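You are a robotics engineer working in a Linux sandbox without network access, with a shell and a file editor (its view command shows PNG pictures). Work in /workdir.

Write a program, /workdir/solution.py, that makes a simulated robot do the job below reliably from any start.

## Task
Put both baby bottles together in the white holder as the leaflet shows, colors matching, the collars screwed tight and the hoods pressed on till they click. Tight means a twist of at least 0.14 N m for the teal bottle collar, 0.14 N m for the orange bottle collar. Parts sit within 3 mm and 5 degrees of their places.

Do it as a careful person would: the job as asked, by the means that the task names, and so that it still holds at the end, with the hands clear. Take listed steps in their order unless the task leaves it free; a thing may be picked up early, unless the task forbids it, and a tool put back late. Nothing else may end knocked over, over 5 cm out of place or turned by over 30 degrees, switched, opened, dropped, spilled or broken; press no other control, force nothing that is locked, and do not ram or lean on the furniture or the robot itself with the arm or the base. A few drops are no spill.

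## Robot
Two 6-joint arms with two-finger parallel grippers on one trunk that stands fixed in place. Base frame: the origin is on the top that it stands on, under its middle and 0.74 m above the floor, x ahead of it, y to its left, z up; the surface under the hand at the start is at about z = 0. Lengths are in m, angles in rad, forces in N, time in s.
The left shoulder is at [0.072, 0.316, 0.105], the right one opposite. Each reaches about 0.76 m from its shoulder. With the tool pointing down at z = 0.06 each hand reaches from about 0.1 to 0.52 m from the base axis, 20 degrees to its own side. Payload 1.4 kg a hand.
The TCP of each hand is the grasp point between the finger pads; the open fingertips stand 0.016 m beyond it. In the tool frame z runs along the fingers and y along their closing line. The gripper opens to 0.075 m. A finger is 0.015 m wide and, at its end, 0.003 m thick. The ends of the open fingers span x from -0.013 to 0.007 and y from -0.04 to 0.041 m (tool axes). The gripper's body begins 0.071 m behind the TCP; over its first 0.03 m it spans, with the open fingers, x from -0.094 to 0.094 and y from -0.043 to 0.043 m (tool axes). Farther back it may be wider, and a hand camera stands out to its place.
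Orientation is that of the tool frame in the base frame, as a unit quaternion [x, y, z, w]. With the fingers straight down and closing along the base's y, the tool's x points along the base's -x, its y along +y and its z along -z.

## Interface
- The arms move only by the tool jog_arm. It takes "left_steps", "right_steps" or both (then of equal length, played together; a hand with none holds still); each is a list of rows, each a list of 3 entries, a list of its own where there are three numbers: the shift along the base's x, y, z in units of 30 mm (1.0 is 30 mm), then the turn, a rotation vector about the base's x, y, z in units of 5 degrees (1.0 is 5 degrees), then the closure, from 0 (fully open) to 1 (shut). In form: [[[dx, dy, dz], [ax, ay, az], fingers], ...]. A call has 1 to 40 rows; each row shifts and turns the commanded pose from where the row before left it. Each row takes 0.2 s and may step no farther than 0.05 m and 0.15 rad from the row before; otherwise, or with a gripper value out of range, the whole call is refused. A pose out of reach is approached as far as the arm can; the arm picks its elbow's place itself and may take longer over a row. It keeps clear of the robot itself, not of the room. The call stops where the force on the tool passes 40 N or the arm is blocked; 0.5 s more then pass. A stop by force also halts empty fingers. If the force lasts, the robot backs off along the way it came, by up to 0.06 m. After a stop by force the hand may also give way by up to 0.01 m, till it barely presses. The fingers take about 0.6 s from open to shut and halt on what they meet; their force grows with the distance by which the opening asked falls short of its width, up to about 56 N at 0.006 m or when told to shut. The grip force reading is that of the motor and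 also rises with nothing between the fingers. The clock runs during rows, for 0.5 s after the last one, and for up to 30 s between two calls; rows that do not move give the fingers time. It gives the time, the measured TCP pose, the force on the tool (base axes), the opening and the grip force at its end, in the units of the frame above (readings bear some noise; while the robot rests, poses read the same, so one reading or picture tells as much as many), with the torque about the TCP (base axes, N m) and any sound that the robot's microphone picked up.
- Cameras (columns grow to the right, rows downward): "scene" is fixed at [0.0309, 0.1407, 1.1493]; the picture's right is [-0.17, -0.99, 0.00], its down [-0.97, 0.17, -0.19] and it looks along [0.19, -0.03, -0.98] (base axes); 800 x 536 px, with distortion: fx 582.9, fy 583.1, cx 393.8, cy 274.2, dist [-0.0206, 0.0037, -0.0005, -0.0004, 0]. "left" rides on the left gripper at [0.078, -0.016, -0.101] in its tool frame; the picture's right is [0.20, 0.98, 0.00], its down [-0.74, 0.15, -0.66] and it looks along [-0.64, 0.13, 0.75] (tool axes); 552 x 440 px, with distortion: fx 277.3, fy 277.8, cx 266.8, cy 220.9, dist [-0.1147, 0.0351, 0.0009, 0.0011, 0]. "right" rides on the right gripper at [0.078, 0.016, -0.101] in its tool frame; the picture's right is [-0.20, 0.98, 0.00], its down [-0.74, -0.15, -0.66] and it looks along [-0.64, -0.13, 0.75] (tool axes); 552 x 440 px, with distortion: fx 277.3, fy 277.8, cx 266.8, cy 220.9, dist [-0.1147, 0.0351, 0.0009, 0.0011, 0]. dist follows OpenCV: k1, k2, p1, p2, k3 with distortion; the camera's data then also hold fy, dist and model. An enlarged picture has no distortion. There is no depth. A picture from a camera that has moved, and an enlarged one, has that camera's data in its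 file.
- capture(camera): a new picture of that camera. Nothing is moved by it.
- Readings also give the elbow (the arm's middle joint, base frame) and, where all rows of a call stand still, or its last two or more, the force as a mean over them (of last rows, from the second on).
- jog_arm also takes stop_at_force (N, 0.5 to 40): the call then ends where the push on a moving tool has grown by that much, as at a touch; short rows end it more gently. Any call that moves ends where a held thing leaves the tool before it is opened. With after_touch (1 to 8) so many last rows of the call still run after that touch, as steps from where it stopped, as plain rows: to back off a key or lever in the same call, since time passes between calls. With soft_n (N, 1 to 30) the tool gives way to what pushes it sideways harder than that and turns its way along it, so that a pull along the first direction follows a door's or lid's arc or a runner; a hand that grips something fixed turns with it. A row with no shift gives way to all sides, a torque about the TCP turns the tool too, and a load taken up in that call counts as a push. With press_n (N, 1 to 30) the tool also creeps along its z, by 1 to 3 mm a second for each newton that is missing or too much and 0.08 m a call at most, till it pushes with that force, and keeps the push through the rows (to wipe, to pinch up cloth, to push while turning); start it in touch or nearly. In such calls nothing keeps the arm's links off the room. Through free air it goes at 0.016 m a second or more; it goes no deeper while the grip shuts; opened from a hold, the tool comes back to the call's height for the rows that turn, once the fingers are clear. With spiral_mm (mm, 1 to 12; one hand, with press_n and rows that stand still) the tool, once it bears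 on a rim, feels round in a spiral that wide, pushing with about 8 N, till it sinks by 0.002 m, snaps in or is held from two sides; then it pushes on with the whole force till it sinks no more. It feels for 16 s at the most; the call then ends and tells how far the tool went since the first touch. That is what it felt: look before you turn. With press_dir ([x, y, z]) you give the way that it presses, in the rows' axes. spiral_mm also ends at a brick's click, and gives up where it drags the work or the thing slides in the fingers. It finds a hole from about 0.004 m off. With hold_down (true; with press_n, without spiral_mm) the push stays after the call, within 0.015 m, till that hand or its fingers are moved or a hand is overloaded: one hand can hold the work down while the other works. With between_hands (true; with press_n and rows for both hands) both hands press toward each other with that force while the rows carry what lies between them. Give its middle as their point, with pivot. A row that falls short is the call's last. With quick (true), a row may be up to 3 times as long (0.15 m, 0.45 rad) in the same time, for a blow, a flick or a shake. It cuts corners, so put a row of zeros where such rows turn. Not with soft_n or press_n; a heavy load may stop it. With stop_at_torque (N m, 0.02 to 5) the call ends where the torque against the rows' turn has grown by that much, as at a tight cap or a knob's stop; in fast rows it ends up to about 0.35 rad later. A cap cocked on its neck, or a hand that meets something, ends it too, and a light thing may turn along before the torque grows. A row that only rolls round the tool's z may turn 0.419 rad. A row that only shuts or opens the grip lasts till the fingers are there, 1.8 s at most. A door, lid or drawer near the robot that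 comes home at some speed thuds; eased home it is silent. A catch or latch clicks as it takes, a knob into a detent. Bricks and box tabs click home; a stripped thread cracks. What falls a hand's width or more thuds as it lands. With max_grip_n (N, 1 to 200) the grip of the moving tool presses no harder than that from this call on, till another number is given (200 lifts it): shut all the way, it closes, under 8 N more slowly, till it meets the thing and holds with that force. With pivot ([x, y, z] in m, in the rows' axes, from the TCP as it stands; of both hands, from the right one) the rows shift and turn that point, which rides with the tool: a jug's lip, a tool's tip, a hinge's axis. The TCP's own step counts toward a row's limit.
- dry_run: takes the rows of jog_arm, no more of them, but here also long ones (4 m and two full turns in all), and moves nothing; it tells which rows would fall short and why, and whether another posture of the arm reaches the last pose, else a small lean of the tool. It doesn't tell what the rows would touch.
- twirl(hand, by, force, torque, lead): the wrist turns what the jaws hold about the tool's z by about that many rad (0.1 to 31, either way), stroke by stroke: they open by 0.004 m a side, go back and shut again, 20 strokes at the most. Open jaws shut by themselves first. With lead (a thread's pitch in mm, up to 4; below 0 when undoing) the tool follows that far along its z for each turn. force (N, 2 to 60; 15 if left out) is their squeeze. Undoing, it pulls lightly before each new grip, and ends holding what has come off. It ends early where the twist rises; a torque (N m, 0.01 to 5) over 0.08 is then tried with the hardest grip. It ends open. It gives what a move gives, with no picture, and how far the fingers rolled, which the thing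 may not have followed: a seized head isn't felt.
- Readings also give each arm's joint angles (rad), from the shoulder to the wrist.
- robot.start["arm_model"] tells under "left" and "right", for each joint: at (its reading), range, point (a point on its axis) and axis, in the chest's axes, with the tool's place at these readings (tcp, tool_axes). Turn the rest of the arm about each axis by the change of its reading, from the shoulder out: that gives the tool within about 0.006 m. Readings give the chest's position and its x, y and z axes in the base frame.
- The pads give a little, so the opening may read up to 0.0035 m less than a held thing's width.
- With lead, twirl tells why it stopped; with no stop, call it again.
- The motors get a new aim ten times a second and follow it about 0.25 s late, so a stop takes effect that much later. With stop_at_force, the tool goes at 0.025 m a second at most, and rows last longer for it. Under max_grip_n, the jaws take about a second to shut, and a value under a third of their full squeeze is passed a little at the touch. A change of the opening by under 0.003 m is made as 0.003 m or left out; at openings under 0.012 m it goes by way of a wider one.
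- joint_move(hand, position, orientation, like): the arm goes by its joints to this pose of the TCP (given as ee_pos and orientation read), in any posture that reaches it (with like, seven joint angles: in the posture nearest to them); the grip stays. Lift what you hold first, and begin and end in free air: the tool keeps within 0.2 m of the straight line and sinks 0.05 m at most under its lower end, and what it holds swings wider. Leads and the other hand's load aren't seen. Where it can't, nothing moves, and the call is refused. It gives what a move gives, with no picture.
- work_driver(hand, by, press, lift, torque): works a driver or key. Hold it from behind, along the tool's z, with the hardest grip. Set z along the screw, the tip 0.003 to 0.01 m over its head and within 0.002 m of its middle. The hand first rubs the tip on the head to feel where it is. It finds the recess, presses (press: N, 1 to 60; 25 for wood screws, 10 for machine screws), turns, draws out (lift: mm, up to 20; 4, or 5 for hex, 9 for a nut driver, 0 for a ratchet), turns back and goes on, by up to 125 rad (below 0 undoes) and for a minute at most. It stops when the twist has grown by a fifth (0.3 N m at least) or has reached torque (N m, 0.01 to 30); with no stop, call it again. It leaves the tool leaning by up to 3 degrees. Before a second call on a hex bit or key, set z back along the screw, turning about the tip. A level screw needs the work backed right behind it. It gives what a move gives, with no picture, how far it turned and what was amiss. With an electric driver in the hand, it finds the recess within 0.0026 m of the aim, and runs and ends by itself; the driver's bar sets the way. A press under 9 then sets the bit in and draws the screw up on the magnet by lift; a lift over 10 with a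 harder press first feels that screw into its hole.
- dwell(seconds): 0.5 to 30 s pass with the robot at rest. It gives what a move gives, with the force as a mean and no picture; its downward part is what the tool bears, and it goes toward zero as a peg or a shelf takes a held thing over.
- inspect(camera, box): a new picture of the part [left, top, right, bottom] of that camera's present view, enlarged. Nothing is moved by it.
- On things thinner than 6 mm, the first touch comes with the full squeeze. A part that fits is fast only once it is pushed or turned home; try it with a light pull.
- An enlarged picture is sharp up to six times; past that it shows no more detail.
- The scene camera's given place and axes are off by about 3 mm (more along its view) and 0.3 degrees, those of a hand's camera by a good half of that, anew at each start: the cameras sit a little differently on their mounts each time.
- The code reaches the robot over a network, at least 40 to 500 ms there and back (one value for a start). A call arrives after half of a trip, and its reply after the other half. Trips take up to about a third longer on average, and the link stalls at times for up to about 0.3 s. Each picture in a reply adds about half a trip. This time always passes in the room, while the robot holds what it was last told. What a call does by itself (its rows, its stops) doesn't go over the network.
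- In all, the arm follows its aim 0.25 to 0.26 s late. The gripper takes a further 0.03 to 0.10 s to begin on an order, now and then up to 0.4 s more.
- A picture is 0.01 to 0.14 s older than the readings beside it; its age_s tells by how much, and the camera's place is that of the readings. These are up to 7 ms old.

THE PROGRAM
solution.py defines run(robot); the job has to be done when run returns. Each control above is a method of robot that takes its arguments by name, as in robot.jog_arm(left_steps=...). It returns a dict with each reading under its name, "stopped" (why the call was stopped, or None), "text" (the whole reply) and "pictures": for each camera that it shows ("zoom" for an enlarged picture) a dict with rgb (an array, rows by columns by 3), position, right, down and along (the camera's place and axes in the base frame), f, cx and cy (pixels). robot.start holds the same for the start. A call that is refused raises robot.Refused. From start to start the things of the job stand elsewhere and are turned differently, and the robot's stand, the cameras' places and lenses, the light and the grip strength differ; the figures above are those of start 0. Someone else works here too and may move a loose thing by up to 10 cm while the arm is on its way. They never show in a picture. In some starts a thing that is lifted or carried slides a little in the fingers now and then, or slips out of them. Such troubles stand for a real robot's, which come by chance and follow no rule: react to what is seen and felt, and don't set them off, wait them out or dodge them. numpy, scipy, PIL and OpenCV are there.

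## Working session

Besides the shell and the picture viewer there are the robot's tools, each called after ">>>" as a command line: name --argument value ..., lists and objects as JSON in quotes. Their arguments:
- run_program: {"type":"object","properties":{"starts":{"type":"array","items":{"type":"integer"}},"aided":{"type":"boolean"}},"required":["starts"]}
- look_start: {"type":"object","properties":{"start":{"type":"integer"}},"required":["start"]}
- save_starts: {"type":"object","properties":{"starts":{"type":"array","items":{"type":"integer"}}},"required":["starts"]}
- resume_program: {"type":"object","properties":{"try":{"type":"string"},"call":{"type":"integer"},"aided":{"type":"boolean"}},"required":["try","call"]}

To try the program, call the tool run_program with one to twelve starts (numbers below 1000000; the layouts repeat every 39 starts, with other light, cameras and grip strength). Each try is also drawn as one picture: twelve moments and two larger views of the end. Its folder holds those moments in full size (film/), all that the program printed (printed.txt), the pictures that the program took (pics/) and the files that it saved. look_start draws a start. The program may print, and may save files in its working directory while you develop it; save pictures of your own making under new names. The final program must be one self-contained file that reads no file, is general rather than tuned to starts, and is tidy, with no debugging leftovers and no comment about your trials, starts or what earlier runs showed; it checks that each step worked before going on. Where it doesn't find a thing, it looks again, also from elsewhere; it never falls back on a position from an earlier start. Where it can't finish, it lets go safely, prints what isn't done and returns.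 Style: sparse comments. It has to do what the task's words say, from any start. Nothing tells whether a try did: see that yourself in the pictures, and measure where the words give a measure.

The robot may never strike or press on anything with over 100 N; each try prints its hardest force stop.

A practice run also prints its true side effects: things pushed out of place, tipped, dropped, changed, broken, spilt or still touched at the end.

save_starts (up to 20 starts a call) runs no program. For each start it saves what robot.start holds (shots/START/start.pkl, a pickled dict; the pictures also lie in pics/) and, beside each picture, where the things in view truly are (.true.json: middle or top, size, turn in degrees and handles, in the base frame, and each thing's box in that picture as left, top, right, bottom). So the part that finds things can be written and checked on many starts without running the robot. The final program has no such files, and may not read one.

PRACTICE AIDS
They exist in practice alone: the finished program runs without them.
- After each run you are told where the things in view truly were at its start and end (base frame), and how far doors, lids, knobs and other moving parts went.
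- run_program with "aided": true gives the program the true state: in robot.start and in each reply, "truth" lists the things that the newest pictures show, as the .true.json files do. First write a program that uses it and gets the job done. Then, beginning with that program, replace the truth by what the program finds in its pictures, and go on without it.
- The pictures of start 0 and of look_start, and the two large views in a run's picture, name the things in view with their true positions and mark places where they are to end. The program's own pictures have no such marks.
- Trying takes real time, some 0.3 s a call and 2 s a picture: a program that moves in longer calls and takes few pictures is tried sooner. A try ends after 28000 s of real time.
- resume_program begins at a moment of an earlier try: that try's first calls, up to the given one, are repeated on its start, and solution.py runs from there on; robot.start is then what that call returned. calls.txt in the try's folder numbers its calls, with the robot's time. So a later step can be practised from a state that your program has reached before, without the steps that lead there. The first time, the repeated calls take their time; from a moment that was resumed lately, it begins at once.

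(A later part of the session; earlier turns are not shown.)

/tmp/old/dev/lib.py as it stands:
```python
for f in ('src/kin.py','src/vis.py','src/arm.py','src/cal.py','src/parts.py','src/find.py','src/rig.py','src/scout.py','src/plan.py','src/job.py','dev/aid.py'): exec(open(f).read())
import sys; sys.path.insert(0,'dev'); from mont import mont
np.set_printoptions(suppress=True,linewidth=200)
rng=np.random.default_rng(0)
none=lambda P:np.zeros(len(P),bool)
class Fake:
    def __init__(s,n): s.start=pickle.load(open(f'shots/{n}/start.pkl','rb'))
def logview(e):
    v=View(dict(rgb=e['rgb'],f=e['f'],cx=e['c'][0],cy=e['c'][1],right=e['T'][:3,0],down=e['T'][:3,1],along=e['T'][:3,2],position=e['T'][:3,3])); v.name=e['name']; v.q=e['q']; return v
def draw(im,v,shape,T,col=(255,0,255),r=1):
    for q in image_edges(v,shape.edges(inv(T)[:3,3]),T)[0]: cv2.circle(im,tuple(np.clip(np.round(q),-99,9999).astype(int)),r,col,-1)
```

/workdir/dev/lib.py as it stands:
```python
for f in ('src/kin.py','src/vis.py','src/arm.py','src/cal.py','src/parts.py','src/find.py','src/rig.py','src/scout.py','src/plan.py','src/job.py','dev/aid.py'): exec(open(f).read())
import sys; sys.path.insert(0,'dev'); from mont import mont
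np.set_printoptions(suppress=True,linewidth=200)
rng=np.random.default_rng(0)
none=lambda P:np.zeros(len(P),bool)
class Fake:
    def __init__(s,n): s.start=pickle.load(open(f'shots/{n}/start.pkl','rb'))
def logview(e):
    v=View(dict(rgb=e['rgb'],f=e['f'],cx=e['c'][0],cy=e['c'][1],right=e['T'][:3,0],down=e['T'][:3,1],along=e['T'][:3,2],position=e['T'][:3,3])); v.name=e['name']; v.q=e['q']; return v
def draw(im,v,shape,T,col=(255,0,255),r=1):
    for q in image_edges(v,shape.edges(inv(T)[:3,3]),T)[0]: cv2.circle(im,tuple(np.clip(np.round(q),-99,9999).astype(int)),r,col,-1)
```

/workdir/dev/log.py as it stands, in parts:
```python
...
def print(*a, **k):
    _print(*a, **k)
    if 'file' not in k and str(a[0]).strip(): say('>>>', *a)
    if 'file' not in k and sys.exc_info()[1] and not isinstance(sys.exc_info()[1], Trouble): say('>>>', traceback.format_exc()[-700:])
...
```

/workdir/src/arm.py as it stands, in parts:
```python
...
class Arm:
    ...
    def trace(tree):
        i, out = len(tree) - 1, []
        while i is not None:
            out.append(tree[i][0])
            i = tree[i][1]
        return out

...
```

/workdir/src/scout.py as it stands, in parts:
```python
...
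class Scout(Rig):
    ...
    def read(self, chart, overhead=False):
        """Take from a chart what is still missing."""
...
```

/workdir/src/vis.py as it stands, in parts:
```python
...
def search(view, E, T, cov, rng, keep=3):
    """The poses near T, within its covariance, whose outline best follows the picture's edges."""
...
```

View /tmp/m1.png

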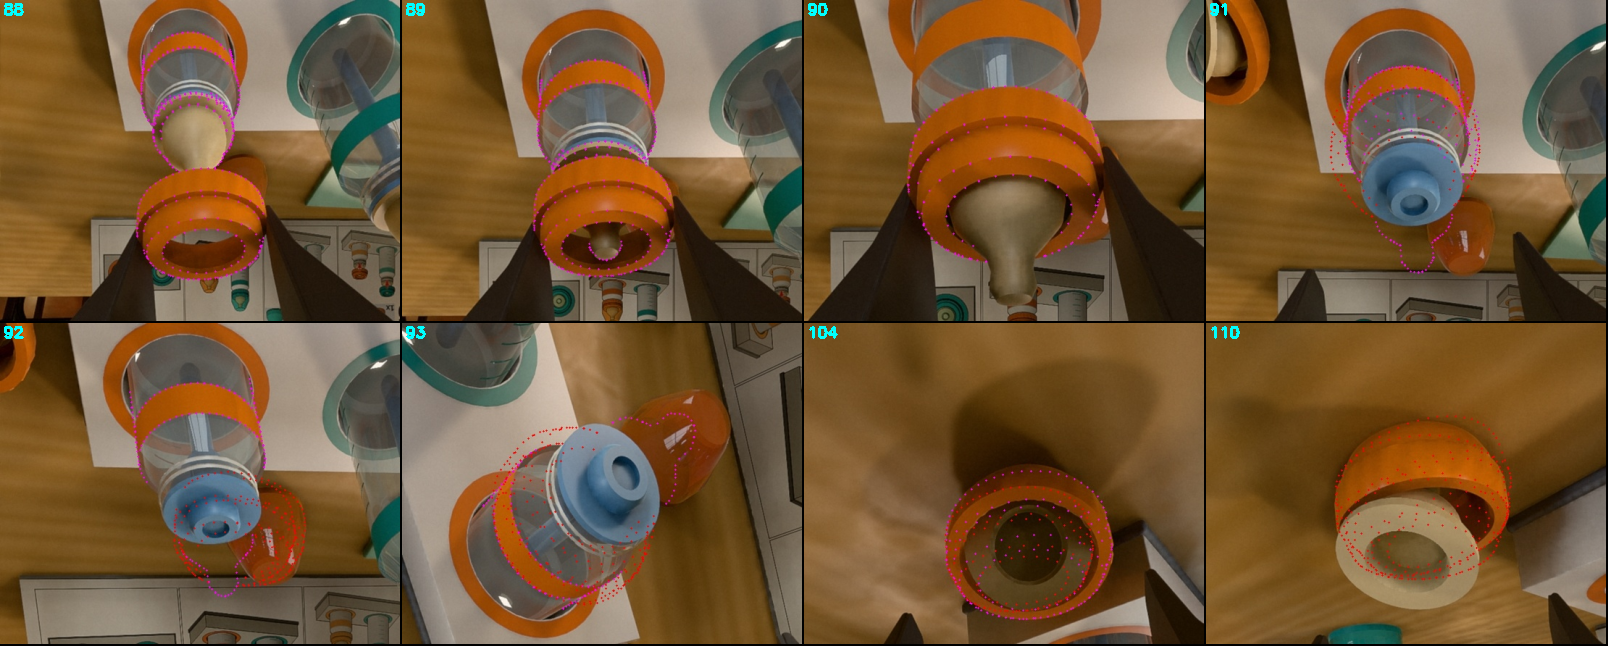

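View /tmp/m2.png

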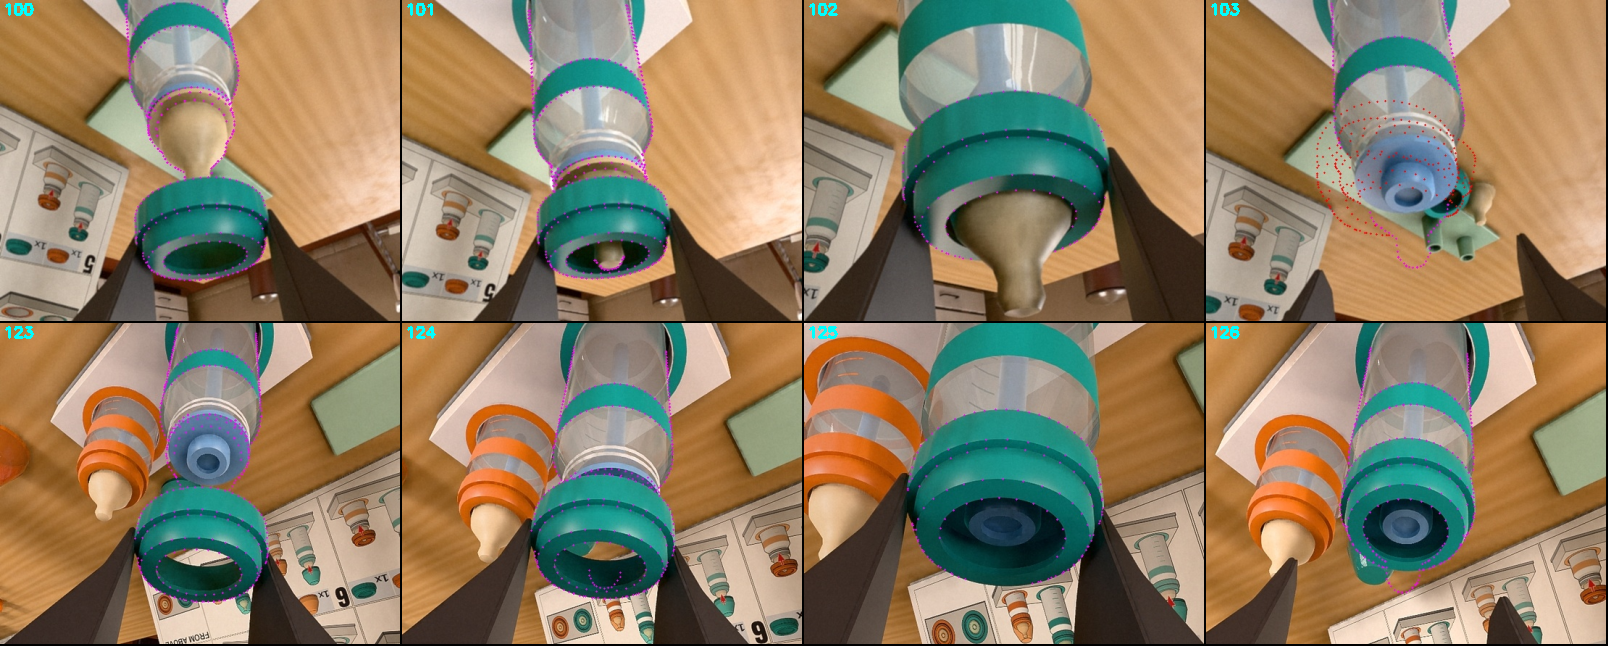

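```bash
cd /workdir && ls runs | sed 's/_.*//' | sort | uniq -c | tail -22 | tr '\n' ' '; cat > dev/cl.py <<'E'
import sys,glob,re
for d in sorted(glob.glob('/workdir/runs/0*_start*')):
    if d.split('/')[-1][:3] < sys.argv[1]: continue
    try: L=open(d+'/trace.txt').read().split('\n')
    except: continue
    for i,l in enumerate(L):
        if re.search(r' place \w (\w+) collar',l):
            out=[]; 
            for j in range(i+1,min(i+40,len(L))):
                m=L[j]
                if 'lower' in m: out.append('L'+m.split('lower ')[1].replace('True','Y').replace('False','N'))
                g=re.search(r'see \w+ collar v(\d+) \w (\w+).*\) t(\d+) err\((.*?)\) T(\d+)(.*)',m)
                if g and out: out.append('[t%s T%s%s]'%(g[3],g[5],' '+g[6].split()[-1] if g[6] else ' '+g[4]))
                if g and not out: first=g[6].split()[-1] if g[6] else ''
                if '!!' in m: out.append(m.split('!!')[1])
                if re.search(r'-> (True|False)|>>>',m): out.append(m.split()[-1]); break
            print(d.split('/')[-1].replace('start',''),l.split()[3],l.split()[4][0],first,' '.join(out)[:170])
E
python dev/cl.py 030
```

```text
      1 016       1 017       1 018       8 019       3 020       3 021       2 022       1 023       1 024       1 025       8 026      10 027       1 028       9 029       9 030       1 031       9 032       9 033       1 034       1 035       9 036       9 037 030_78 L o -40 LY (0.2,0.5,0.6) [ 1. -1.  2.] [t0 T0 -40] [t0 T0 -2,4,-0] True
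030_78 L t -41 LY (-0.1,-0.5,0.9) [0. 0. 1.] [t0 T0 -40] [t0 T0 -1,4,-1] True
030_79 R o -40 LY (0.1,-0.2,-0.4) [-1.  3.  2.] [t0 T0 -40] [t0 T0 3,-2,-0] True
030_79 R t -40 LY (0.8,0.4,-0.9) [0. 1. 3.] [t0 T1 -40] [t0 T0 3,-1,-0] True
030_81 R o -30 LY (0.1,-0.6,-0.9) [0. 1. 4.] [t0 T0 -30] [t0 T0 -9,2,-1] True
030_81 R t -30 LY (1.1,0.4,0.6) [1. 1. 3.] [t0 T1 -30] [t0 T0 -8,2,-0] True
030_84 R o -30 LY (-0.5,0.1,-0.7) [2. 1. 2.] [t0 T0 -30] [t0 T0 6,1,-0] True
030_84 R t -40 LY (0.2,0.7,-0.0) [-0.  1.  3.] [t0 T0 -40] [t0 T0 5,1,-1] True
030_85 L t -40 LY (0.7,-0.6,0.2) [-0.  0.  2.] [t0 T1 -40] [t0 T0 -1,-1,-1] True
030_85 R o -40 LY (0.1,0.6,-0.6) [1. 7. 5.] [t0 T0 -40] [t0 T0 1,-2,-2] True
030_87 R o -40 LY (0.3,-0.3,1.3) [0. 1. 1.] [t0 T0 -40] [t0 T0 -2,2,-1] True
030_87 L t -40 LY (0.1,0.0,0.1) [ 0. -0.  3.] [t0 T0 -40] [t0 T0 -1,-0,-0] True
030_91 R o -30 LY (-0.5,0.4,0.4) [-0.  1.  1.] [t0 T0 -30] [t0 T0 -2,0,-1] True
030_91 R t -40 LY (0.1,-0.4,0.1) [2. 2. 1.] [t0 T0 -40] [t0 T0 -2,-0,-1] True
031_89 L o -41 LY (0.9,-0.4,0.4) [0. 0. 2.] [t0 T0 -40] [t0 T0 -7,-2,-1] True
031_89 L t -30 LY (0.8,-1.6,1.3) [1. 0. 1.] [t1 T1 -30] [t0 T0 -6,-1,-1] True
032_100 R o -40 LY (-0.1,0.8,0.2) [3. 6. 3.] [t0 T0 -40] [t0 T0 2,-1,-2] True
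032_100 L t -40 LY (0.1,0.1,-0.4) [-2. -0. -2.] [t0 T1 -40] [t0 T0 1,-3,0] True
032_101 R o -40 LY (0.0,0.1,1.8) [0. 0. 1.] [t0 T1 -40] [t0 T0 -1,2,-0] True
032_101 R t -20 LY (0.5,0.0,0.4) [-1.  0.  1.] [t0 T0 -20] [t0 T0 0,2,-1] True
032_102 R o -30 LY (2.0,2.6,2.5) [ 0. -0.  3.] [t1 T2 -30] [t0 T0 -11,-2,-2] True
032_102 R t -40 LY (0.5,0.4,0.7) [-0.  1.  1.] [t0 T0 -40] [t0 T0 -9,-1,-2] True
032_103 R o -40 LY (0.3,-0.2,-0.3) [ 0. -0.  2.] [t0 T0 -40] [t0 T0 3,-5,-0] True
032_103 R t -40 LY (0.2,-0.3,2.1) [-2. -1. -2.] [t0 T0 -40] [t0 T0 3,-3,-1] True
032_95 L o -30 LY (-0.0,0.2,0.7) [-0. -0.  1.] [t0 T0 -30] [t0 T0 4,-0,-1] True
032_95 L t -40 LY (-0.1,0.4,0.2) [0. 0. 3.] [t0 T0 -40] [t0 T0 5,2,-1] True
032_96 L t -40 LY (-0.0,-0.6,1.0) [ 3. -4.  2.] [t0 T1 -40] [t0 T0 -4,1,-1] True
032_96 R o -40 LY (-0.2,0.3,-0.5) [ 0. -1.  2.] [t0 T0 -40] [t0 T0 -3,3,-0] True
032_97 L o -40 LY (-0.0,0.4,0.9) [-0. -1.  1.] [t1 T2 -39] [t0 T0 6,-4,-0] True
032_97 L t -30 LN (1.1,-0.1,7.0) [-4.  1. -2.] [t0 T1 -29] LY (-0.2,0.9,0.0) [ 2. -1.  2.] [t0 T0 -29] [t0 T0 6,-5,-1] True
032_98 R o -40 LY (-0.2,0.3,0.5) [-0. -2.  2.] [t0 T0 -40] [t0 T0 -2,4,0] True
032_98 R t -40 LY (0.2,-0.1,-0.2) [-2. -0. -3.] [t0 T0 -40] [t0 T0 -2,3,-0] True
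032_99 R o -40 LY (0.5,-0.3,-0.4) [-1.  0. -2.] [t0 T0 -40] [t0 T0 5,2,-1] True
032_99 R t -40 LN (1.0,0.4,7.6) [ 1. -0.  4.] [t2 T2 -38] LY (0.0,-0.2,0.0) [2. 2. 2.] [t0 T0 -38] [t0 T0 4,2,-1] True
033_104 L o -40 LY (-0.8,0.1,0.1) [4. 0. 2.] [t1 T2 -39] [t0 T0 -6,-1,-1] True
033_104 L t -40 LY (-0.4,-0.4,1.3) [0. 0. 1.] [t0 T0 -40] [t0 T0 -6,-1,-1] True
033_105 R o -40 LY (0.9,1.7,4.6) [0. 1. 3.] [t1 T1 -40] [t1 T1 -39] LY (0.7,0.6,0.3) [-0. -1.  2.] [t0 T1 -40] [t0 T0 2,-0,-1] True
033_105 R t -40 LY (0.2,4.0,4.1) [2. 3. 2.] [t1 T2 -40] [t1 T1 -40] LN (-0.3,-2.6,9.3) [-1. -4. -2.] [t8 T9 -47] LN (-0.0,0.0,10.3) [-0. -3. -0.] [t1 T1 -47] LN (0.7,-0.9,10.0) [-1. -3. 
033_105 R t -37 LN (0.0,-0.4,8.6) [-1. -3.  1.] [t0 T1 -37] LY (-0.5,-0.5,1.2) [-1. -2.  0.] [t0 T1 -37] [t0 T0 0,1,-2] True
033_107 R o -30 LY (-0.2,0.0,1.2) [2. 2. 3.] [t7 T7 -23] [t0 T0 -23] LY (-0.7,-0.3,-0.9) [-0.  1.  3.] [t0 T0 -23] [t0 T0 5,-4,-2] True
033_107 R t -40 LY (0.8,0.9,2.0) [1. 2. 2.] [t1 T2 -40] [t0 T0 5,-5,-3] True
033_109 R o -30 LY (0.2,-0.5,1.2) [1. 0. 2.] [t0 T1 -30] [t0 T0 -5,2,-1] True
033_109 R t -30 LY (0.7,-0.2,0.1) [-4. -1. -3.] [t0 T0 -30] [t0 T0 -6,3,-1] True
033_110 L o -30 LY (0.3,0.6,-0.3) [ 0. -1.  1.] [t0 T0 -30] [t0 T0 -1,-1,-1] True
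033_110 R t -40 LY (0.2,-0.2,-0.6) [-1. -3. -0.] [t0 T0 -40] [t0 T0 1,-1,-2] True
033_111 R o -20 LY (0.6,-0.0,0.1) [-3. -1. -1.] [t2 T4 -19] [t0 T0 3,-1,-1] True
033_111 R t -28 LN (1.6,1.2,7.2) [-1. -2. -1.] [t0 T0 -28] LY (-0.8,-0.0,-0.1) [2. 1. 2.] [t0 T0 -28] [t0 T0 3,-1,-1] True
033_112 R t -30 LY (0.1,-0.4,0.8) [3. 4. 2.] [t0 T1 -29] [t0 T0 4,1,-1] True
033_112 R o -29 LY (0.2,0.3,1.5) [-0.  0.  2.] [t0 T0 -29] [t0 T0 4,0,-2] True
036_104 L o -40 LY (3.2,-0.7,2.9) [ 3. -1.  4.] [t1 T1 -40] [t0 T0 -8,-2,-1] True
036_104 L t -40 LN (1.1,-1.9,8.2) [-1.  1.  1.] [t0 T0 -39] LY (0.9,0.6,0.4) [ 1. -2.  1.] [t0 T0 -39] [t0 T0 -9,-1,-1] True
036_105 R o -40 LY (-0.1,0.4,0.2) [0. 0. 2.] [t0 T0 -40] [t0 T0 3,0,-1] True
036_105 R t -40 LN (-0.6,-0.9,8.4) [-1. -5. -1.] [t1 T1 -39] LY (0.8,1.6,0.1) [-0. -2.  1.] [t0 T1 -39] [t0 T0 2,1,-2] True
036_106 R o -30 LY (0.1,0.4,0.6) [1. 1. 2.] [t0 T0 -30] [t0 T0 -0,-1,-1] True
036_106 L t -40 LY (0.7,0.4,2.0) [-3.  2. -2.] [t0 T1 -40] [t0 T0 3,-3,-1] True
036_108 L o -30 LY (-1.0,-0.1,0.6) [1. 1. 0.] [t0 T0 -30] [t0 T0 -2,-1,-1] True
036_108 L t -40 LY (-1.2,-0.1,0.7) [ 0. -0. -0.] [t0 T0 -40] [t0 T0 -2,-0,-1] True
036_111 R o -20 LY (0.1,-0.5,0.1) [3. 3. 2.] [t0 T1 -20] [t0 T0 4,-1,-1] True
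036_111 R t -29 LY (4.2,3.1,4.2) [1. 1. 4.] [t1 T2 -29] [t0 T0 4,-1,-1] True
036_112 R t -30 LY (0.1,-0.7,-0.3) [0. 2. 2.] [t0 T1 -29] [t0 T0 4,-0,-3] True
036_113 R o -40 LY (0.3,0.4,0.5) [ 0. -0.  1.] [t0 T0 -40] [t0 T0 -1,-0,-0] True
036_113 R t -30 LY (0.0,-0.2,-0.7) [2. 0. 1.] [t0 T0 -30] [t0 T0 -1,-0,-1] True
036_114 R o -30 LY (0.8,-0.1,1.1) [1. 1. 2.] [t0 T0 -30] [t0 T0 4,-0,-1] True
036_114 R t -30 LY (0.2,-0.1,0.0) [2. 2. 3.] [t0 T0 -30] [t0 T0 4,1,0] True
036_115 L t -40 LY (-0.1,-0.2,0.8) [ 1. -1.  1.] [t0 T1 -40] [t0 T0 2,0,-0] True
036_115 R o -40 LY (-0.3,0.3,0.7) [ 1. -1.  2.] [t0 T1 -40] [t0 T0 1,-1,-1] True
037_111 R o -20 LY (1.5,0.0,1.2) [0. 1. 3.] [t6 T6 -15] [t0 T160 15,90,84] [t0 T160 15,90,85] [t0 T160 15,90,84] False
037_111 R t -30 LY (3.5,4.7,4.5) [2. 3. 6.] [t3 T6 -29] [t0 T1 -26] LY (-0.2,-0.0,0.0) [3. 2. 1.] [t0 T1 -26] [t0 T0 4,-1,-1] True
037_112 R o -30 LY (1.1,-0.0,-0.8) [-1. -0. -1.] [t0 T0 -30] [t0 T0 4,0,-2] True
037_112 R t -30 LY (-0.5,0.1,-0.4) [0. 1. 0.] [t0 T0 -30] [t0 T0 4,1,-1] True
037_114 R o -31 LY (2.7,-0.5,3.4) [3. 4. 5.] [t1 T1 -30] [t0 T0 5,-1,-1] True
037_114 R t -30 LY (0.1,-0.3,-0.3) [2. 1. 2.] [t1 T1 -30] [t0 T0 4,0,-0] True
037_116 L o -30 LY (1.2,-2.1,3.0) [ 2. -2.  4.] [t1 T2 -30] [t0 T0 -3,-5,-2] True
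037_116 R t -29 LY (-0.9,1.1,3.0) [2. 2. 2.] [t5 T5 -25] [t0 T9 -87,-170,136] [t0 T9 -89,-170,137] [t0 T9 -88,-170,136] False
037_116 L t -20 LY (1.1,0.3,0.3) [-1.  1. -1.] [t5 T5 -15] [t0 T0 -3,-5,-1] True
037_117 R o -40 LY (-0.0,-0.9,0.0) [3. 5. 1.] [t0 T0 -40] [t0 T0 -3,-1,-1] True
037_117 L t -40 LY (0.4,0.2,1.0) [-0. -0.  1.] [t1 T1 -40] [t0 T0 -2,1,-0] True
037_118 R o -30 LY (-0.5,1.0,0.4) [ 2. -1.  1.] [t1 T1 -30] [t0 T0 6,-0,-0] True
037_118 R t -40 LY (-0.9,1.1,0.0) [1. 1. 2.] [t0 T0 -40] [t0 T0 5,1,-1] True
037_119 R o -30 LY (-0.3,0.7,0.7) [-0.  0.  1.] [t0 T0 -30] [t0 T0 -5,0,-1] True
037_119 L t -41 LY (-0.2,1.2,1.6) [ 2. -5.  2.] [t0 T0 -40] [t0 T0 -3,1,-2] True
037_120 R o -30 LY (-0.3,-0.1,0.4) [-0. -0.  2.] [t0 T0 -30] [t0 T0 -8,2,-0] True
037_120 R t -30 LY (0.0,-0.0,-0.5) [-1.  2.  3.] [t0 T0 -30] [t0 T0 -7,2,-0] True
037_121 R o -30 LY (5.5,0.5,2.9) [-2. -0.  6.] [t0 T1 -30] [t0 T0 -10,-0,-1] True
037_121 R t -30 LY (1.5,4.8,3.0) [-0.  0.  4.] [t2 T2 -30] [t0 T0 -8,1,-0] True
```

```bash
cd /workdir && cat dev/tv.py tsall; ls dev; cat dev/ts.py; cat dev/ld.py; ls runs/037_start116 runs/037_start116/pics | head -30
```

```text
# collect teat pictures with truth: python dev/tv.py 032 033 036 -> /tmp/tv.pkl
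exec(open('dev/lib.py').read())
import re,glob,json,io,zlib,os
class H9(tuple):
    def __new__(c,*a): return HOLDS['teat'][0]
def load(run,call):
    class L(pickle.Unpickler):
        def persistent_load(s,i): return None if i in('robot','none') else H9 if i=='Hold' else globals().get(i)
    return L(io.BytesIO(zlib.decompress(open(f'{run}/v/state{call}.bin','rb').read()))).load()
def pics(run): return [f for f in sorted(glob.glob(run+'/pics/*.png'),key=lambda f:int(os.path.basename(f).split('_')[0])) if not os.path.basename(f).startswith('000')]
def getview(job,f,side):
    p=json.load(open(f[:-4]+'.json')); p['rgb']=cv2.imread(f)[...,::-1].copy(); v=View(p); arm=job.arms[side]
    v.name=side; v.q=job.joints(arm,v.T@inv(job.cal.mounts[side])); v.T=job.cal.camera(side,v.q); return v
vec=lambda s:np.array([float(x) for x in s.split(',')])/1000
if __name__=='__main__' and len(sys.argv)>1 and 'tv.py' in sys.argv[0]:
  out=[]
  for pre in sys.argv[1:]:
    for run in sorted(glob.glob('runs/%s_start*'%pre)):
        L=open(run+'/trace.txt').read().split('\n'); on=False; shut=None
        states=sorted(int(f.split('state')[1][:-4]) for f in glob.glob(run+'/v/state*'))
        for l in L:
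            if 'shut' in l: shut=float(l.split()[-1])
            if re.search(r'take . teat',l): c0=int(l.split()[0]); shut=None
            if m:=re.search(r'place (.) teat (\w+)',l): on=True; k=0; side={'L':'left','R':'right'}[m[1]]; col=m[2]
            elif re.search(r'sits . teat',l) or 'Trouble' in l or 'lower' in l: on=False
            if on:
                if m:=re.search(r'see teat v(\d+) .* \((.*?)\) t\d+ err\((.*?)\) T(\d+) in\((.*?)\) (-?\d+)',l): t=m
                if m:=re.search(r'see \w+-stack v(\d+) .* \((.*?)\) t\d+ err\((.*?)\)',l):
                    out.append(dict(run=run,call=max(s for s in states if s<=c0),k=k,side=side,col=col,shut=shut,v=int(m[1]),teat=vec(t[2]),terr=vec(t[3]),tilt=int(t[4]),inh=vec(t[5]),lean=int(t[6]),stack=vec(m[2]),serr=vec(m[3]))); k+=1
  pickle.dump(out,open('/tmp/tv.pkl','wb')); print(len(out))
#!/bin/sh
cd /workdir; export OMP_NUM_THREADS=1; python dev/ts.py 0 & python dev/ts.py 1; wait
python - <<'F'
import pickle,numpy as np
R=pickle.load(open('/tmp/s0.pkl','rb'))+pickle.load(open('/tmp/s1.pkl','rb'))
for j,k in enumerate(['bottle','vent','teat','collar','hood']):
    for there in (True,False):
        q=sorted(r[2] for r in R if r[0]==j and r[1]==there)
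        if q: print(k,there,len(q),np.round(q[:5] if there else q[-5:],2),'median %.2f'%np.median(q))
F
_e6.py
_state.py
aid.py
arc.py
cal1.pkl
cal1.py
cal2.py
cal3.py
cal4.py
cl.py
cm.py
col.py
ds.py
e1.py
e10.py
e11.py
e12.py
e13.py
e14.py
e2.py
e3.py
e4.py
e5.py
e6.py
e7.py
e8.py
e9.py
e_stall.py
e_teat.py
g1.py
g2.py
lc.py
ld.py
lib.py
log.py
lw.py
mont.py
mont2.py
prof.pkl
prof.py
qs.py
res.sh
resume.py
rp.py
shapefit.py
show.py
sim.py
solution_032.py
stats.py
sub.py
t1.py
t2.py
t3.py
t4.py
t5.py
t6.py
tc.py
tc2.py
td.py
td2.py
td3.py
td4.py
td5.py
td6.py
td7.py
td8.py
th.py
tk.py
tp.py
tp2.py
tq.py
tq2.py
ts.py
tt.py
tv.py
tv2.py
tv3.py
util.py
# sits pictures: quality of the part that is there, and of the next one, which is not
exec(open('dev/tv.py').read())
rows=[]; K=['bottle','vent','teat','collar','hood']
for run in sorted(glob.glob('runs/03[236]_start*'))[int(sys.argv[1])::2]:
    states=sorted(int(f.split('state')[1][:-4]) for f in glob.glob(run+'/v/state*')); P=pics(run); on=None; W={}; job=load(run,states[1])
    for side in ('left','right'):
        w=[getview(job,P[int(k)-1],side).redness(carry(job.cal.holder(),[[x,y,.032] for x in (-.005,.005) for y in (-.035,-.02,0,.02,.035)])) for k in re.findall(r'holder v(\d+) %s True'%side[0],open(run+'/trace.txt').read())[:6]]
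        W[side]=np.median(w); print(run[5:],side,np.round(w,2),file=open('/tmp/white.txt','a'))
    for l in open(run+'/trace.txt'):
        if m:=re.search(r'sits . (?:\w+ )?(\w+) (\w+)-stack',l): on=m
        m=re.search(r'^ *(\d+).*see (?:\w+ )?(\w+) v(\d+) (\w) (\w+) +(.*?) \((.*?)\) t(\d+) err\((.*?)\)',l)
        if not(m and on and m[2]==on[1]): continue
        job=load(run,max([s for s in states if s<=int(m[1])])); side={'l':'left','r':'right'}[m[4]]; k=K.index(on[1])
        st=next(s for s in Job(Fake(0)).stacks if s.colour==on[2]); on=None
        v=getview(job,P[int(m[3])-1],side); v.white=W[side]; base=vec(m[7])-(st.parts[k].shape.height/2+st.height(st.parts[k]))*UP
        hid=lambda P:shaded(v.T[:3,3],np.c_[job.arms[side].balls(v.q)][:-len(STALK)],P)
        for j in (k,k+1)[:5-k]:
            solids=[(o.shape,inv(standing(base+(st.height(o)-.006*(o.kind=='collar'))*UP))) for o in st.parts[:j]]
            hid=lambda P:np.any([shaded(v.T[:3,3],np.c_[job.arms[side].balls(v.q)][:-len(STALK)],P)]+[sh.hides(carry(b,v.T[:3,3]),carry(b,P),.985,.0005) for sh,b in solids],0)
            p=st.parts[j]; T=inv(v.T)@standing(base+st.height(p)*UP); near=p.spread(1.5,1.5,1.2,1,1)
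            fs=[Fit(v,p.shape,T,c,hid,rng) for c in (near,near+p.spread(4,4,5,9,9))]
            f=fs[1] if fs[1].quality>max(fs[0].quality+.05,.35+.015*fs[1].surprise) and fs[1].seen>.7*fs[0].seen else fs[0]
            if f.seen>.2: rows.append((j,j==k and np.linalg.norm(vec(m[9]))<.02,f.quality,run[5:],m[3]))
pickle.dump(rows,open('/tmp/s%s.pkl'%sys.argv[1],'wb'))
exec(open('dev/lib.py').read())
import io,zlib
def load(run,call):
    class L(pickle.Unpickler):
        def persistent_load(s,i): return None if i in('robot','none') else globals()[i]
    job=L(io.BytesIO(zlib.decompress(open(f'runs/{run}/v/state{call}.bin','rb').read()))).load()
    ref=Job(Fake(0))
    for a,b in [(job,ref)]+list(zip(job.arms.values(),ref.arms.values()))+list(zip(job.parts,ref.parts))+list(zip(job.stacks,ref.stacks)):
        for k,v in b.__dict__.items():
            if k not in a.__dict__ or k=='holds': a.__dict__[k]=v
    return job
runs/037_start116:
calls.txt
film
film.png
pics
printed.txt
solution.py
trace.txt
v

runs/037_start116/pics:
000_left.json
000_left.png
000_right.json
000_right.png
000_scene.json
000_scene.png
010_zoom.json
010_zoom.png
011_zoom.json
011_zoom.png
012_zoom.json
012_zoom.png
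013_zoom.json
013_zoom.png
020_zoom.json
020_zoom.png
025_zoom.json
025_zoom.png
029_zoom.json
```

```bash
cd /workdir && cat src/scout.py
```

```text
# High postures out of the scene camera's way, drawn in or stretched out.
ASIDE = np.array([[swing, *shape] for shape in (HOME[1:], [0.4, 0.6, 0.8, 1.57, 0]) for swing in (HOME[0], -1.35, -2.0, 0.0)])


def overlap(a, b):
    a, b = a.astype(np.float32), b.astype(np.float32)
    return cv2.intersectConvexConvex(a, b)[0] > 0.4 * min(cv2.contourArea(a), cv2.contourArea(b))


class Sighting:
    """A pose that a chart suggests for a part; odd attitudes, long moves, far places and those found empty count against it."""

    def __init__(self, chart, holder, part, share, length, seen, T, usual):
        clear, middle = part.kind == 'bottle', carry(T, part.level * UP)
        refuted = sum(np.linalg.norm(middle - p) < 0.015 and T[:3, 2] @ z > 0.9 for p, z in part.refuted)
        odd = (not usual) + (part.last is not None and np.linalg.norm((middle - part.last)[:2]) > 0.16)
        self.part, self.name, self.T, self.middle, self.hull = part, part.name, T, middle, chart.hull(carry(T, part.outline()))
        remote = 1 + (np.linalg.norm(middle - holder[:3, 3]) / 0.55) ** 4
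        self.whole = part.kind != 'vent' or chart.tube_ends(T)
        self.worth = length * max(share - (0.33 if clear else 0.5), 0) ** 2 * 0.4 ** odd * 0.3 ** (refuted + (self.whole is False)) / remote
        self.sure = share > (0.53 if clear else 0.74) + 0.08 * odd + 0.3 * max(0.85 - seen, 0) and not refuted


class Scout(Rig):
    """Finds the holder, the parts and what stands in the way."""
    # Tint, width of its patch, reach and step of the search in mm, and headings tried.
    FURNITURE = {'leaflet': (LEAFLET, WHITE, 250, 140, 7, range(-30, 31, 5)), 'holder': (Holder(), WHITE, 110, 72, 4, range(0, 360, 8)),
                 'stand': (STAND, GREEN, 100, 90, 4, range(0, 180, 4))}

    def __init__(self, robot):
        super().__init__(robot)
        self.places, self.shares, self.pegs, self.clutter, self.guesses, self.missed = {}, {}, [], [], [], []
        self.risen, self.calibrated, self.astray, self.table = False, False, False, None

    def park(self, *arms):
        for arm in arms or self.arms.values():
            self.travel(arm, HOME)

    def clear_view(self, points):
        """Move the arms to where they hide the fewest of the points from the scene camera."""
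        eye = self.lens['scene'].T[:3, 3]
        for arm in self.arms.values():
            hides = [shaded(eye, np.c_[arm.balls(q)] + [0, 0, 0, 0.015], points).sum() for q in ASIDE]
            self.travel(arm, ASIDE[np.argmin(hides + 1000 * (self.room(arm)(ASIDE) < 0.025))])

    def rise(self):
        """Lift both hands from the shoulder, clear of whatever stands on the table."""
        self.risen = True
        for arm in self.arms.values():
            q = self.joints(arm)
            high = q - [0, 0.45, 0, 0, 0, 0]
            if stopped := self.follow(arm, np.vstack([between(q, high, 0.01), between(high, HOME, 0.01)])):
                raise Trouble(f'stopped on the way ({stopped})')

    def chart(self, camera, boxes, chart=None):
        for box in boxes:
            view = self.picture(camera, box)
            chart = chart or Chart(camera, view.T[:3, 3])
            chart.add(view, self.body(camera, pad=0.015))
        return chart

    def read_furniture(self, chart):
        for name, (shape, tint, size, reach, step, turns) in self.FURNITURE.items():
            if self.shares.get(name, 0) < 0.78:
                for share, _, seen, T in chart.match(shape, tint, np.eye(4), size, reach, step, np.radians(turns), self.rng, 4)[:1]:
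                    T = placed(*T[:2, 3], np.arctan2(T[1, 0], T[0, 0]))
                    if name == 'holder':
                        share = float(share > 0.35 and self.try_holder(chart.camera, T, share * seen > 0.85))
                    if share > self.shares.get(name, 0.55):
                        self.shares[name], self.places[name] = share, T
                        if name == 'stand':
                            self.pegs = [carry(T, [[0.045 * end, 0, 0], [0.1 * end, 0, 0]]) for end in (-1, 1)]
            if name == 'leaflet' and name in self.places:
                chart.cover(chart.hull(carry(self.places[name], np.vstack([LEAFLET.corners, [[0.193, y, 0] for y in (-0.21, 0.21)]]))), 3)
        around = np.mgrid[-8:9:4, -8:9:4, 25:46:20].reshape(3, -1).T / 1000
        self.pegs = [pair for pair in self.pegs if not any(chart.plain(p + around) for p in pair)]
        if self.holder_found:
            chart.cover(chart.hull(np.vstack([self.holder_corners(), self.holder_corners() * [1, 1, 0]])), 2)

    def move_holder(self, T):
        change = T @ inv(self.cal.holder())
        self.cal.loosen(12, T)
        for stack in self.stacks:
            if stack.members:
                stack.rest(change @ stack.T)

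    def try_holder(self, camera, T, plain):
        """Take the holder to be at T if there is room for it and it is plain to see, or an enlarged picture bears it out."""
        before = self.cal.holder()
        if min(b.distance(carry(T, Holder().edges(UP)[:, :3])).min() for b in FIXTURES) < -0.015:
            return False
        self.move_holder(T)
        if good := bool(plain or self.look_at_holder(camera, 0.04, True)):
            self.holder_found = True
        else:
            self.move_holder(before)
        return good

    def vacant(self, part, T):
        """Whether the part could be at T without reaching into the robot, the holder or another part."""
        blocks = FIXTURES + [b for p in self.parts if p.T is not None and p.hand is None for b in p.blocks()]
        return all(b.distance(carry(T, part.balls()[:, :3])).min() > -0.002 for b in blocks + [self.holder_block()])

    def sightings(self, chart):
        """The sightings of the missing parts that explain most without one covering another, and the rest."""
        wanted, seen = [part.name for part in self.missing()], []
        for part in {part.name: part for part in self.missing()}.values():
            size, reach = {'vent': (25, 54), 'bottle': (56, 45)}.get(part.kind, (2000 * part.shape.radius, 18))
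            for k, rest in enumerate(part.attitudes()):
                for found in chart.match(part.shape, part.tint, rest, size, reach, 3, np.radians(range(0, 360, 15)), self.rng):
                    seen += [Sighting(chart, self.cal.holder(), part, *found, k == 0)] * self.vacant(part, found[-1])
        seen, best = [s for s in seen if s.worth > 0], []
        for s in [s for s in seen if any(o.name != s.name and o.worth > 1.1 * s.worth and overlap(o.hull, s.hull) for o in seen)]:
            s.worth, s.sure = s.worth / 2, False
        for s in [s for s in seen if s.part.kind == 'teat']:
            s.sure &= not any(o.part.kind == 'bottle' and o.worth > 0.5 and overlap(o.hull, s.hull) for o in seen)
        for _ in range(60):
            chosen = []
            for s in sorted(seen, key=lambda s: -s.worth * self.rng.uniform(0.3, 1)):
                if sum(c.name == s.name for c in chosen) < wanted.count(s.name) and not any(overlap(s.hull, c.hull) for c in chosen):
                    chosen.append(s)
            best = max(best, chosen, key=lambda some: sum(s.worth for s in some))
        return best, [s for s in seen if not any(overlap(s.hull, c.hull) for c in best)]

    def distinct(self, sighting):
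        """The vents differ only in length: one whose end is hidden is told by the other being known."""
        return sighting.whole or sighting.whole is None and sum(part.kind == 'vent' for part in self.missing()) == 1

    def adopt(self, sighting):
        for part in [part for part in self.missing() if part.name == sighting.name][:1]:
            if self.vacant(part, sighting.T):
                part.rest(sighting.T)
                part.cov = loose(part.T, 4, 1, 4, 0.5)
                return part

    def verify(self, arm, guess):
        """Adopt a doubtful sighting if an enlarged picture bears it out."""
        if part := self.distinct(guess) and self.adopt(guess):
            if not self.see(self.close_up(arm.side, [part], 0.025), part, loose(part.T, 7, 4, 8, 7), 0.66):
                part.T = None

    def read(self, chart, overhead=False):
        """Take from a chart what is still missing."""
        chart.colour()
        self.read_furniture(chart)
        large = chart.clutter(90)
        solids = [carry(self.where(p), p.outline()) for p in self.parts if p.T is not None] + [b.corners() for b in FIXTURES[2:]]
        for outline in large + tuple(map(chart.hull, solids)):
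            chart.cover(outline, 3)
        if self.calibrated:
            chosen, rest = self.sightings(chart)
            for sighting in sorted(chosen, key=lambda s: not s.whole):
                chart.cover(sighting.hull, 10)
                self.adopt(sighting) if sighting.sure and self.distinct(sighting) else rest.append(sighting)
            self.guesses += rest
        if overhead:
            self.clutter = []
            if 'stand' in self.places:
                chart.cover(chart.hull(carry(self.places['stand'], np.vstack([STAND.corners, STAND.corners + 0.04 * UP]))), 8)
            for outline in large + chart.clutter(14):
                (x, y), size, angle = cv2.minAreaRect(1000 * chart.at_height(outline[:, 0], 0)[:, :2].astype(np.float32))
                half = np.r_[np.array(size) / 2000, min(min(size) / 700, 0.2)]
                self.clutter.append(Block(placed(x / 1000, y / 1000, np.radians(angle)), half))
        chart.shed()
        self.furnish()

    def furnish(self):
        """List the obstacles, less those guessed at where a part or the robot turned out to be."""
        solid = [carry(p.T, p.balls()[:, :3]) for p in self.parts if p.T is not None and p.hand is None]
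        solid = np.vstack(solid + [b.T[:3, 3] + [0, y, 0] for b in FIXTURES for y in (-0.08, 0, 0.08)])
        guessed = self.clutter + [post(*p[:2], 0.012, 0.047) for pair in self.pegs for p in pair]
        self.others = [b for b in guessed if b.distance(solid).min() > 0]
        if 'stand' in self.places:
            self.others.append(self.stand_block())
        if 'leaflet' in self.places:
            self.others += [Block(self.places['leaflet'] @ pose(rot([0, 0.492, 0]), [0.0705, 0, 0.1325]), [0.004, 0.213, 0.152]),
                            Block(self.places['leaflet'] @ standing([0.14, 0, 0.06]), [0.055, 0.21, 0.06])]

    def stand_block(self):
        return Block(lifted(self.places['stand'], -0.01), [0.135, 0.034, 0.016])

    def afloat(self, part):
        """How far the part is seen above what it rests on, which is the arm's error of height at that spot."""
        P = carry(part.T, part.outline())
        grounds = [self.holder_block()] + ([self.stand_block()] if 'stand' in self.places else [])
        return np.clip(min(P[:, 2].min(), *(b.distance(P).min() for b in grounds)), -0.012, 0.006)

    def overview(self):
        """Chart the table from the scene camera, swinging the arms aside for as long as something is missing."""
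        lens, chart = self.lens['scene'], None
        tiles = [[int(v) for v in np.array([x, y, x + 0.53, y + 0.53]) * ([lens.w, lens.h] * 2)] for x in (0, 0.47) for y in (0, 0.47)]
        unseen = np.mgrid[0.1:0.66:0.03, -0.66:0.67:0.03, 0:1].reshape(3, -1).T
        for look in range(3):
            self.clear_view(unseen[lens.inside(lens.project(unseen))])
            chart = self.chart('scene', tiles, chart)
            unseen = unseen[sample(chart.known.astype(np.float32), chart.project(unseen)[None])[0] < 0.5] if len(unseen) else unseen
            if look or not self.calibrated:
                self.read(chart, True)
                if not (self.calibrated and self.missing()) and min(self.shares.get(name, 0) for name in self.FURNITURE) > 0.7:
                    break
        self.park()
        self.table = chart

    def peer(self, spot):
        """Chart the table round a spot with a hand's camera, aslant from above."""
        points = spot + np.mgrid[-1:2, -1:2, 0:1].reshape(3, -1).T * 0.06
        arm = self.arm_for(spot)
        Q, eyes = self.viewpoints(arm, points, 0.3, 0.55)
        if len(Q):
            self.park(self.partner(arm))
            self.travel(arm, Q[np.argmin(np.abs(unit(eyes - spot)[:, 2] - 0.85) + self.rng.uniform(0, 0.1, len(Q)))])
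            known = len(self.guesses)
            self.read(self.chart(arm.side, [self.frame(arm.side, points, 0.13)]))
            for guess in sorted(self.guesses[known:], key=lambda s: -s.worth)[:2]:
                self.verify(arm, guess)

    def comb(self, done):
        """Peer at doubtful sightings first, then where missing parts last were, then where the scene camera saw least."""
        spots = np.mgrid[0.08:0.6:0.22, -0.77:0.8:0.22, 0:1].reshape(3, -1).T
        around = self.table.project(spots[:, None] + np.mgrid[-5:6, -5:6, 0:1].reshape(3, -1).T * 0.022)
        unseen = 1 - sample(self.table.known.astype(np.float32), around).mean(1)
        spots = [spots[i] for i in np.argsort(np.abs(spots[:, 1]) - unseen) if self.table.on_table(spots[i])]
        visited = []
        while not done():
            wanted = [part.kind for part in self.missing()]
            hints = [s.middle for s in sorted(self.guesses, key=lambda s: -s.worth) if s.part.kind in wanted and self.vacant(s.part, s.T)][:6]
            hints += [part.last for part in self.missing() if part.last is not None]
            fresh = [p * [1, 1, 0] for p in hints + spots if all(np.linalg.norm((p - q)[:2]) > 0.04 for q in visited)]
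            if not fresh:
                return
            visited.append(fresh[0])
            self.peer(fresh[0])

    def holder_from_above(self):
        self.clear_view(carry(self.cal.holder(), Holder().edges(UP)[::8, :3]))
        return self.look_at_holder('scene', 0.03)

    def check_holder(self):
        """Look for the holder anew unless it is seen in its place or, with bottles in it, was not missed there."""
        self.cal.loosen(2)
        doubtful, self.astray = self.astray or not any(stack.members for stack in self.stacks), False
        if self.holder_found and (self.holder_from_above() or not doubtful):
            return
        self.shares.pop('holder', None)
        self.overview()
        self.comb(lambda: 'holder' in self.shares)
        if 'holder' not in self.shares:
            raise Trouble('the holder is not to be seen')
        self.holder_from_above()

    def survey(self):
        """Find the holder, calibrate the arms on it, and find all parts whose place is not known."""
        self.guesses = []
        if not self.risen:
            self.rise()
        self.check_holder()
        if not self.calibrated:
            for arm in self.arms.values():
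                self.park(self.partner(arm))
                if not self.calibrate(arm):
                    self.park(arm)
                    self.cal, self.holder_found = Calibration(self.arms, self.cal.mounts), False
                    raise Trouble(f'the {arm.side} camera does not find the holder')
            self.holder_from_above()
            self.calibrated, self.shares = True, {'holder': 1.0}
        self.check_table()
        if any(len(part.refuted) > 1 for part in self.missing()):
            self.forget()
        if self.missing():
            self.overview()
            self.comb(lambda: not self.missing())
            for sighting in sorted(self.guesses, key=lambda s: -s.worth):
                self.adopt(sighting)
            self.furnish()

    def forget(self):
        """Give up the places of all loose parts, since one may have been taken for another."""
        for part in self.loose_parts():
            part.lose(part.T)

    def check_table(self):
        """Forget the loose parts that the scene camera shows to be gone, each once at most; true if there are none."""
        parts = [part for part in self.loose_parts() if part not in self.missed]
        view = self.close_up('scene', parts, 0.03) if parts else None
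        fits = [self.fit(view, p.shape, inv(view.T) @ p.T, loose(p.T, 4, 2, 3, 0.5), p) for p in parts]
        gone = [p for p, fit in zip(parts, fits) if fit.quality < 0.3 and fit.seen > 0.8]
        for part in gone:
            part.lose(part.T)
        self.missed += gone
        return not gone
```

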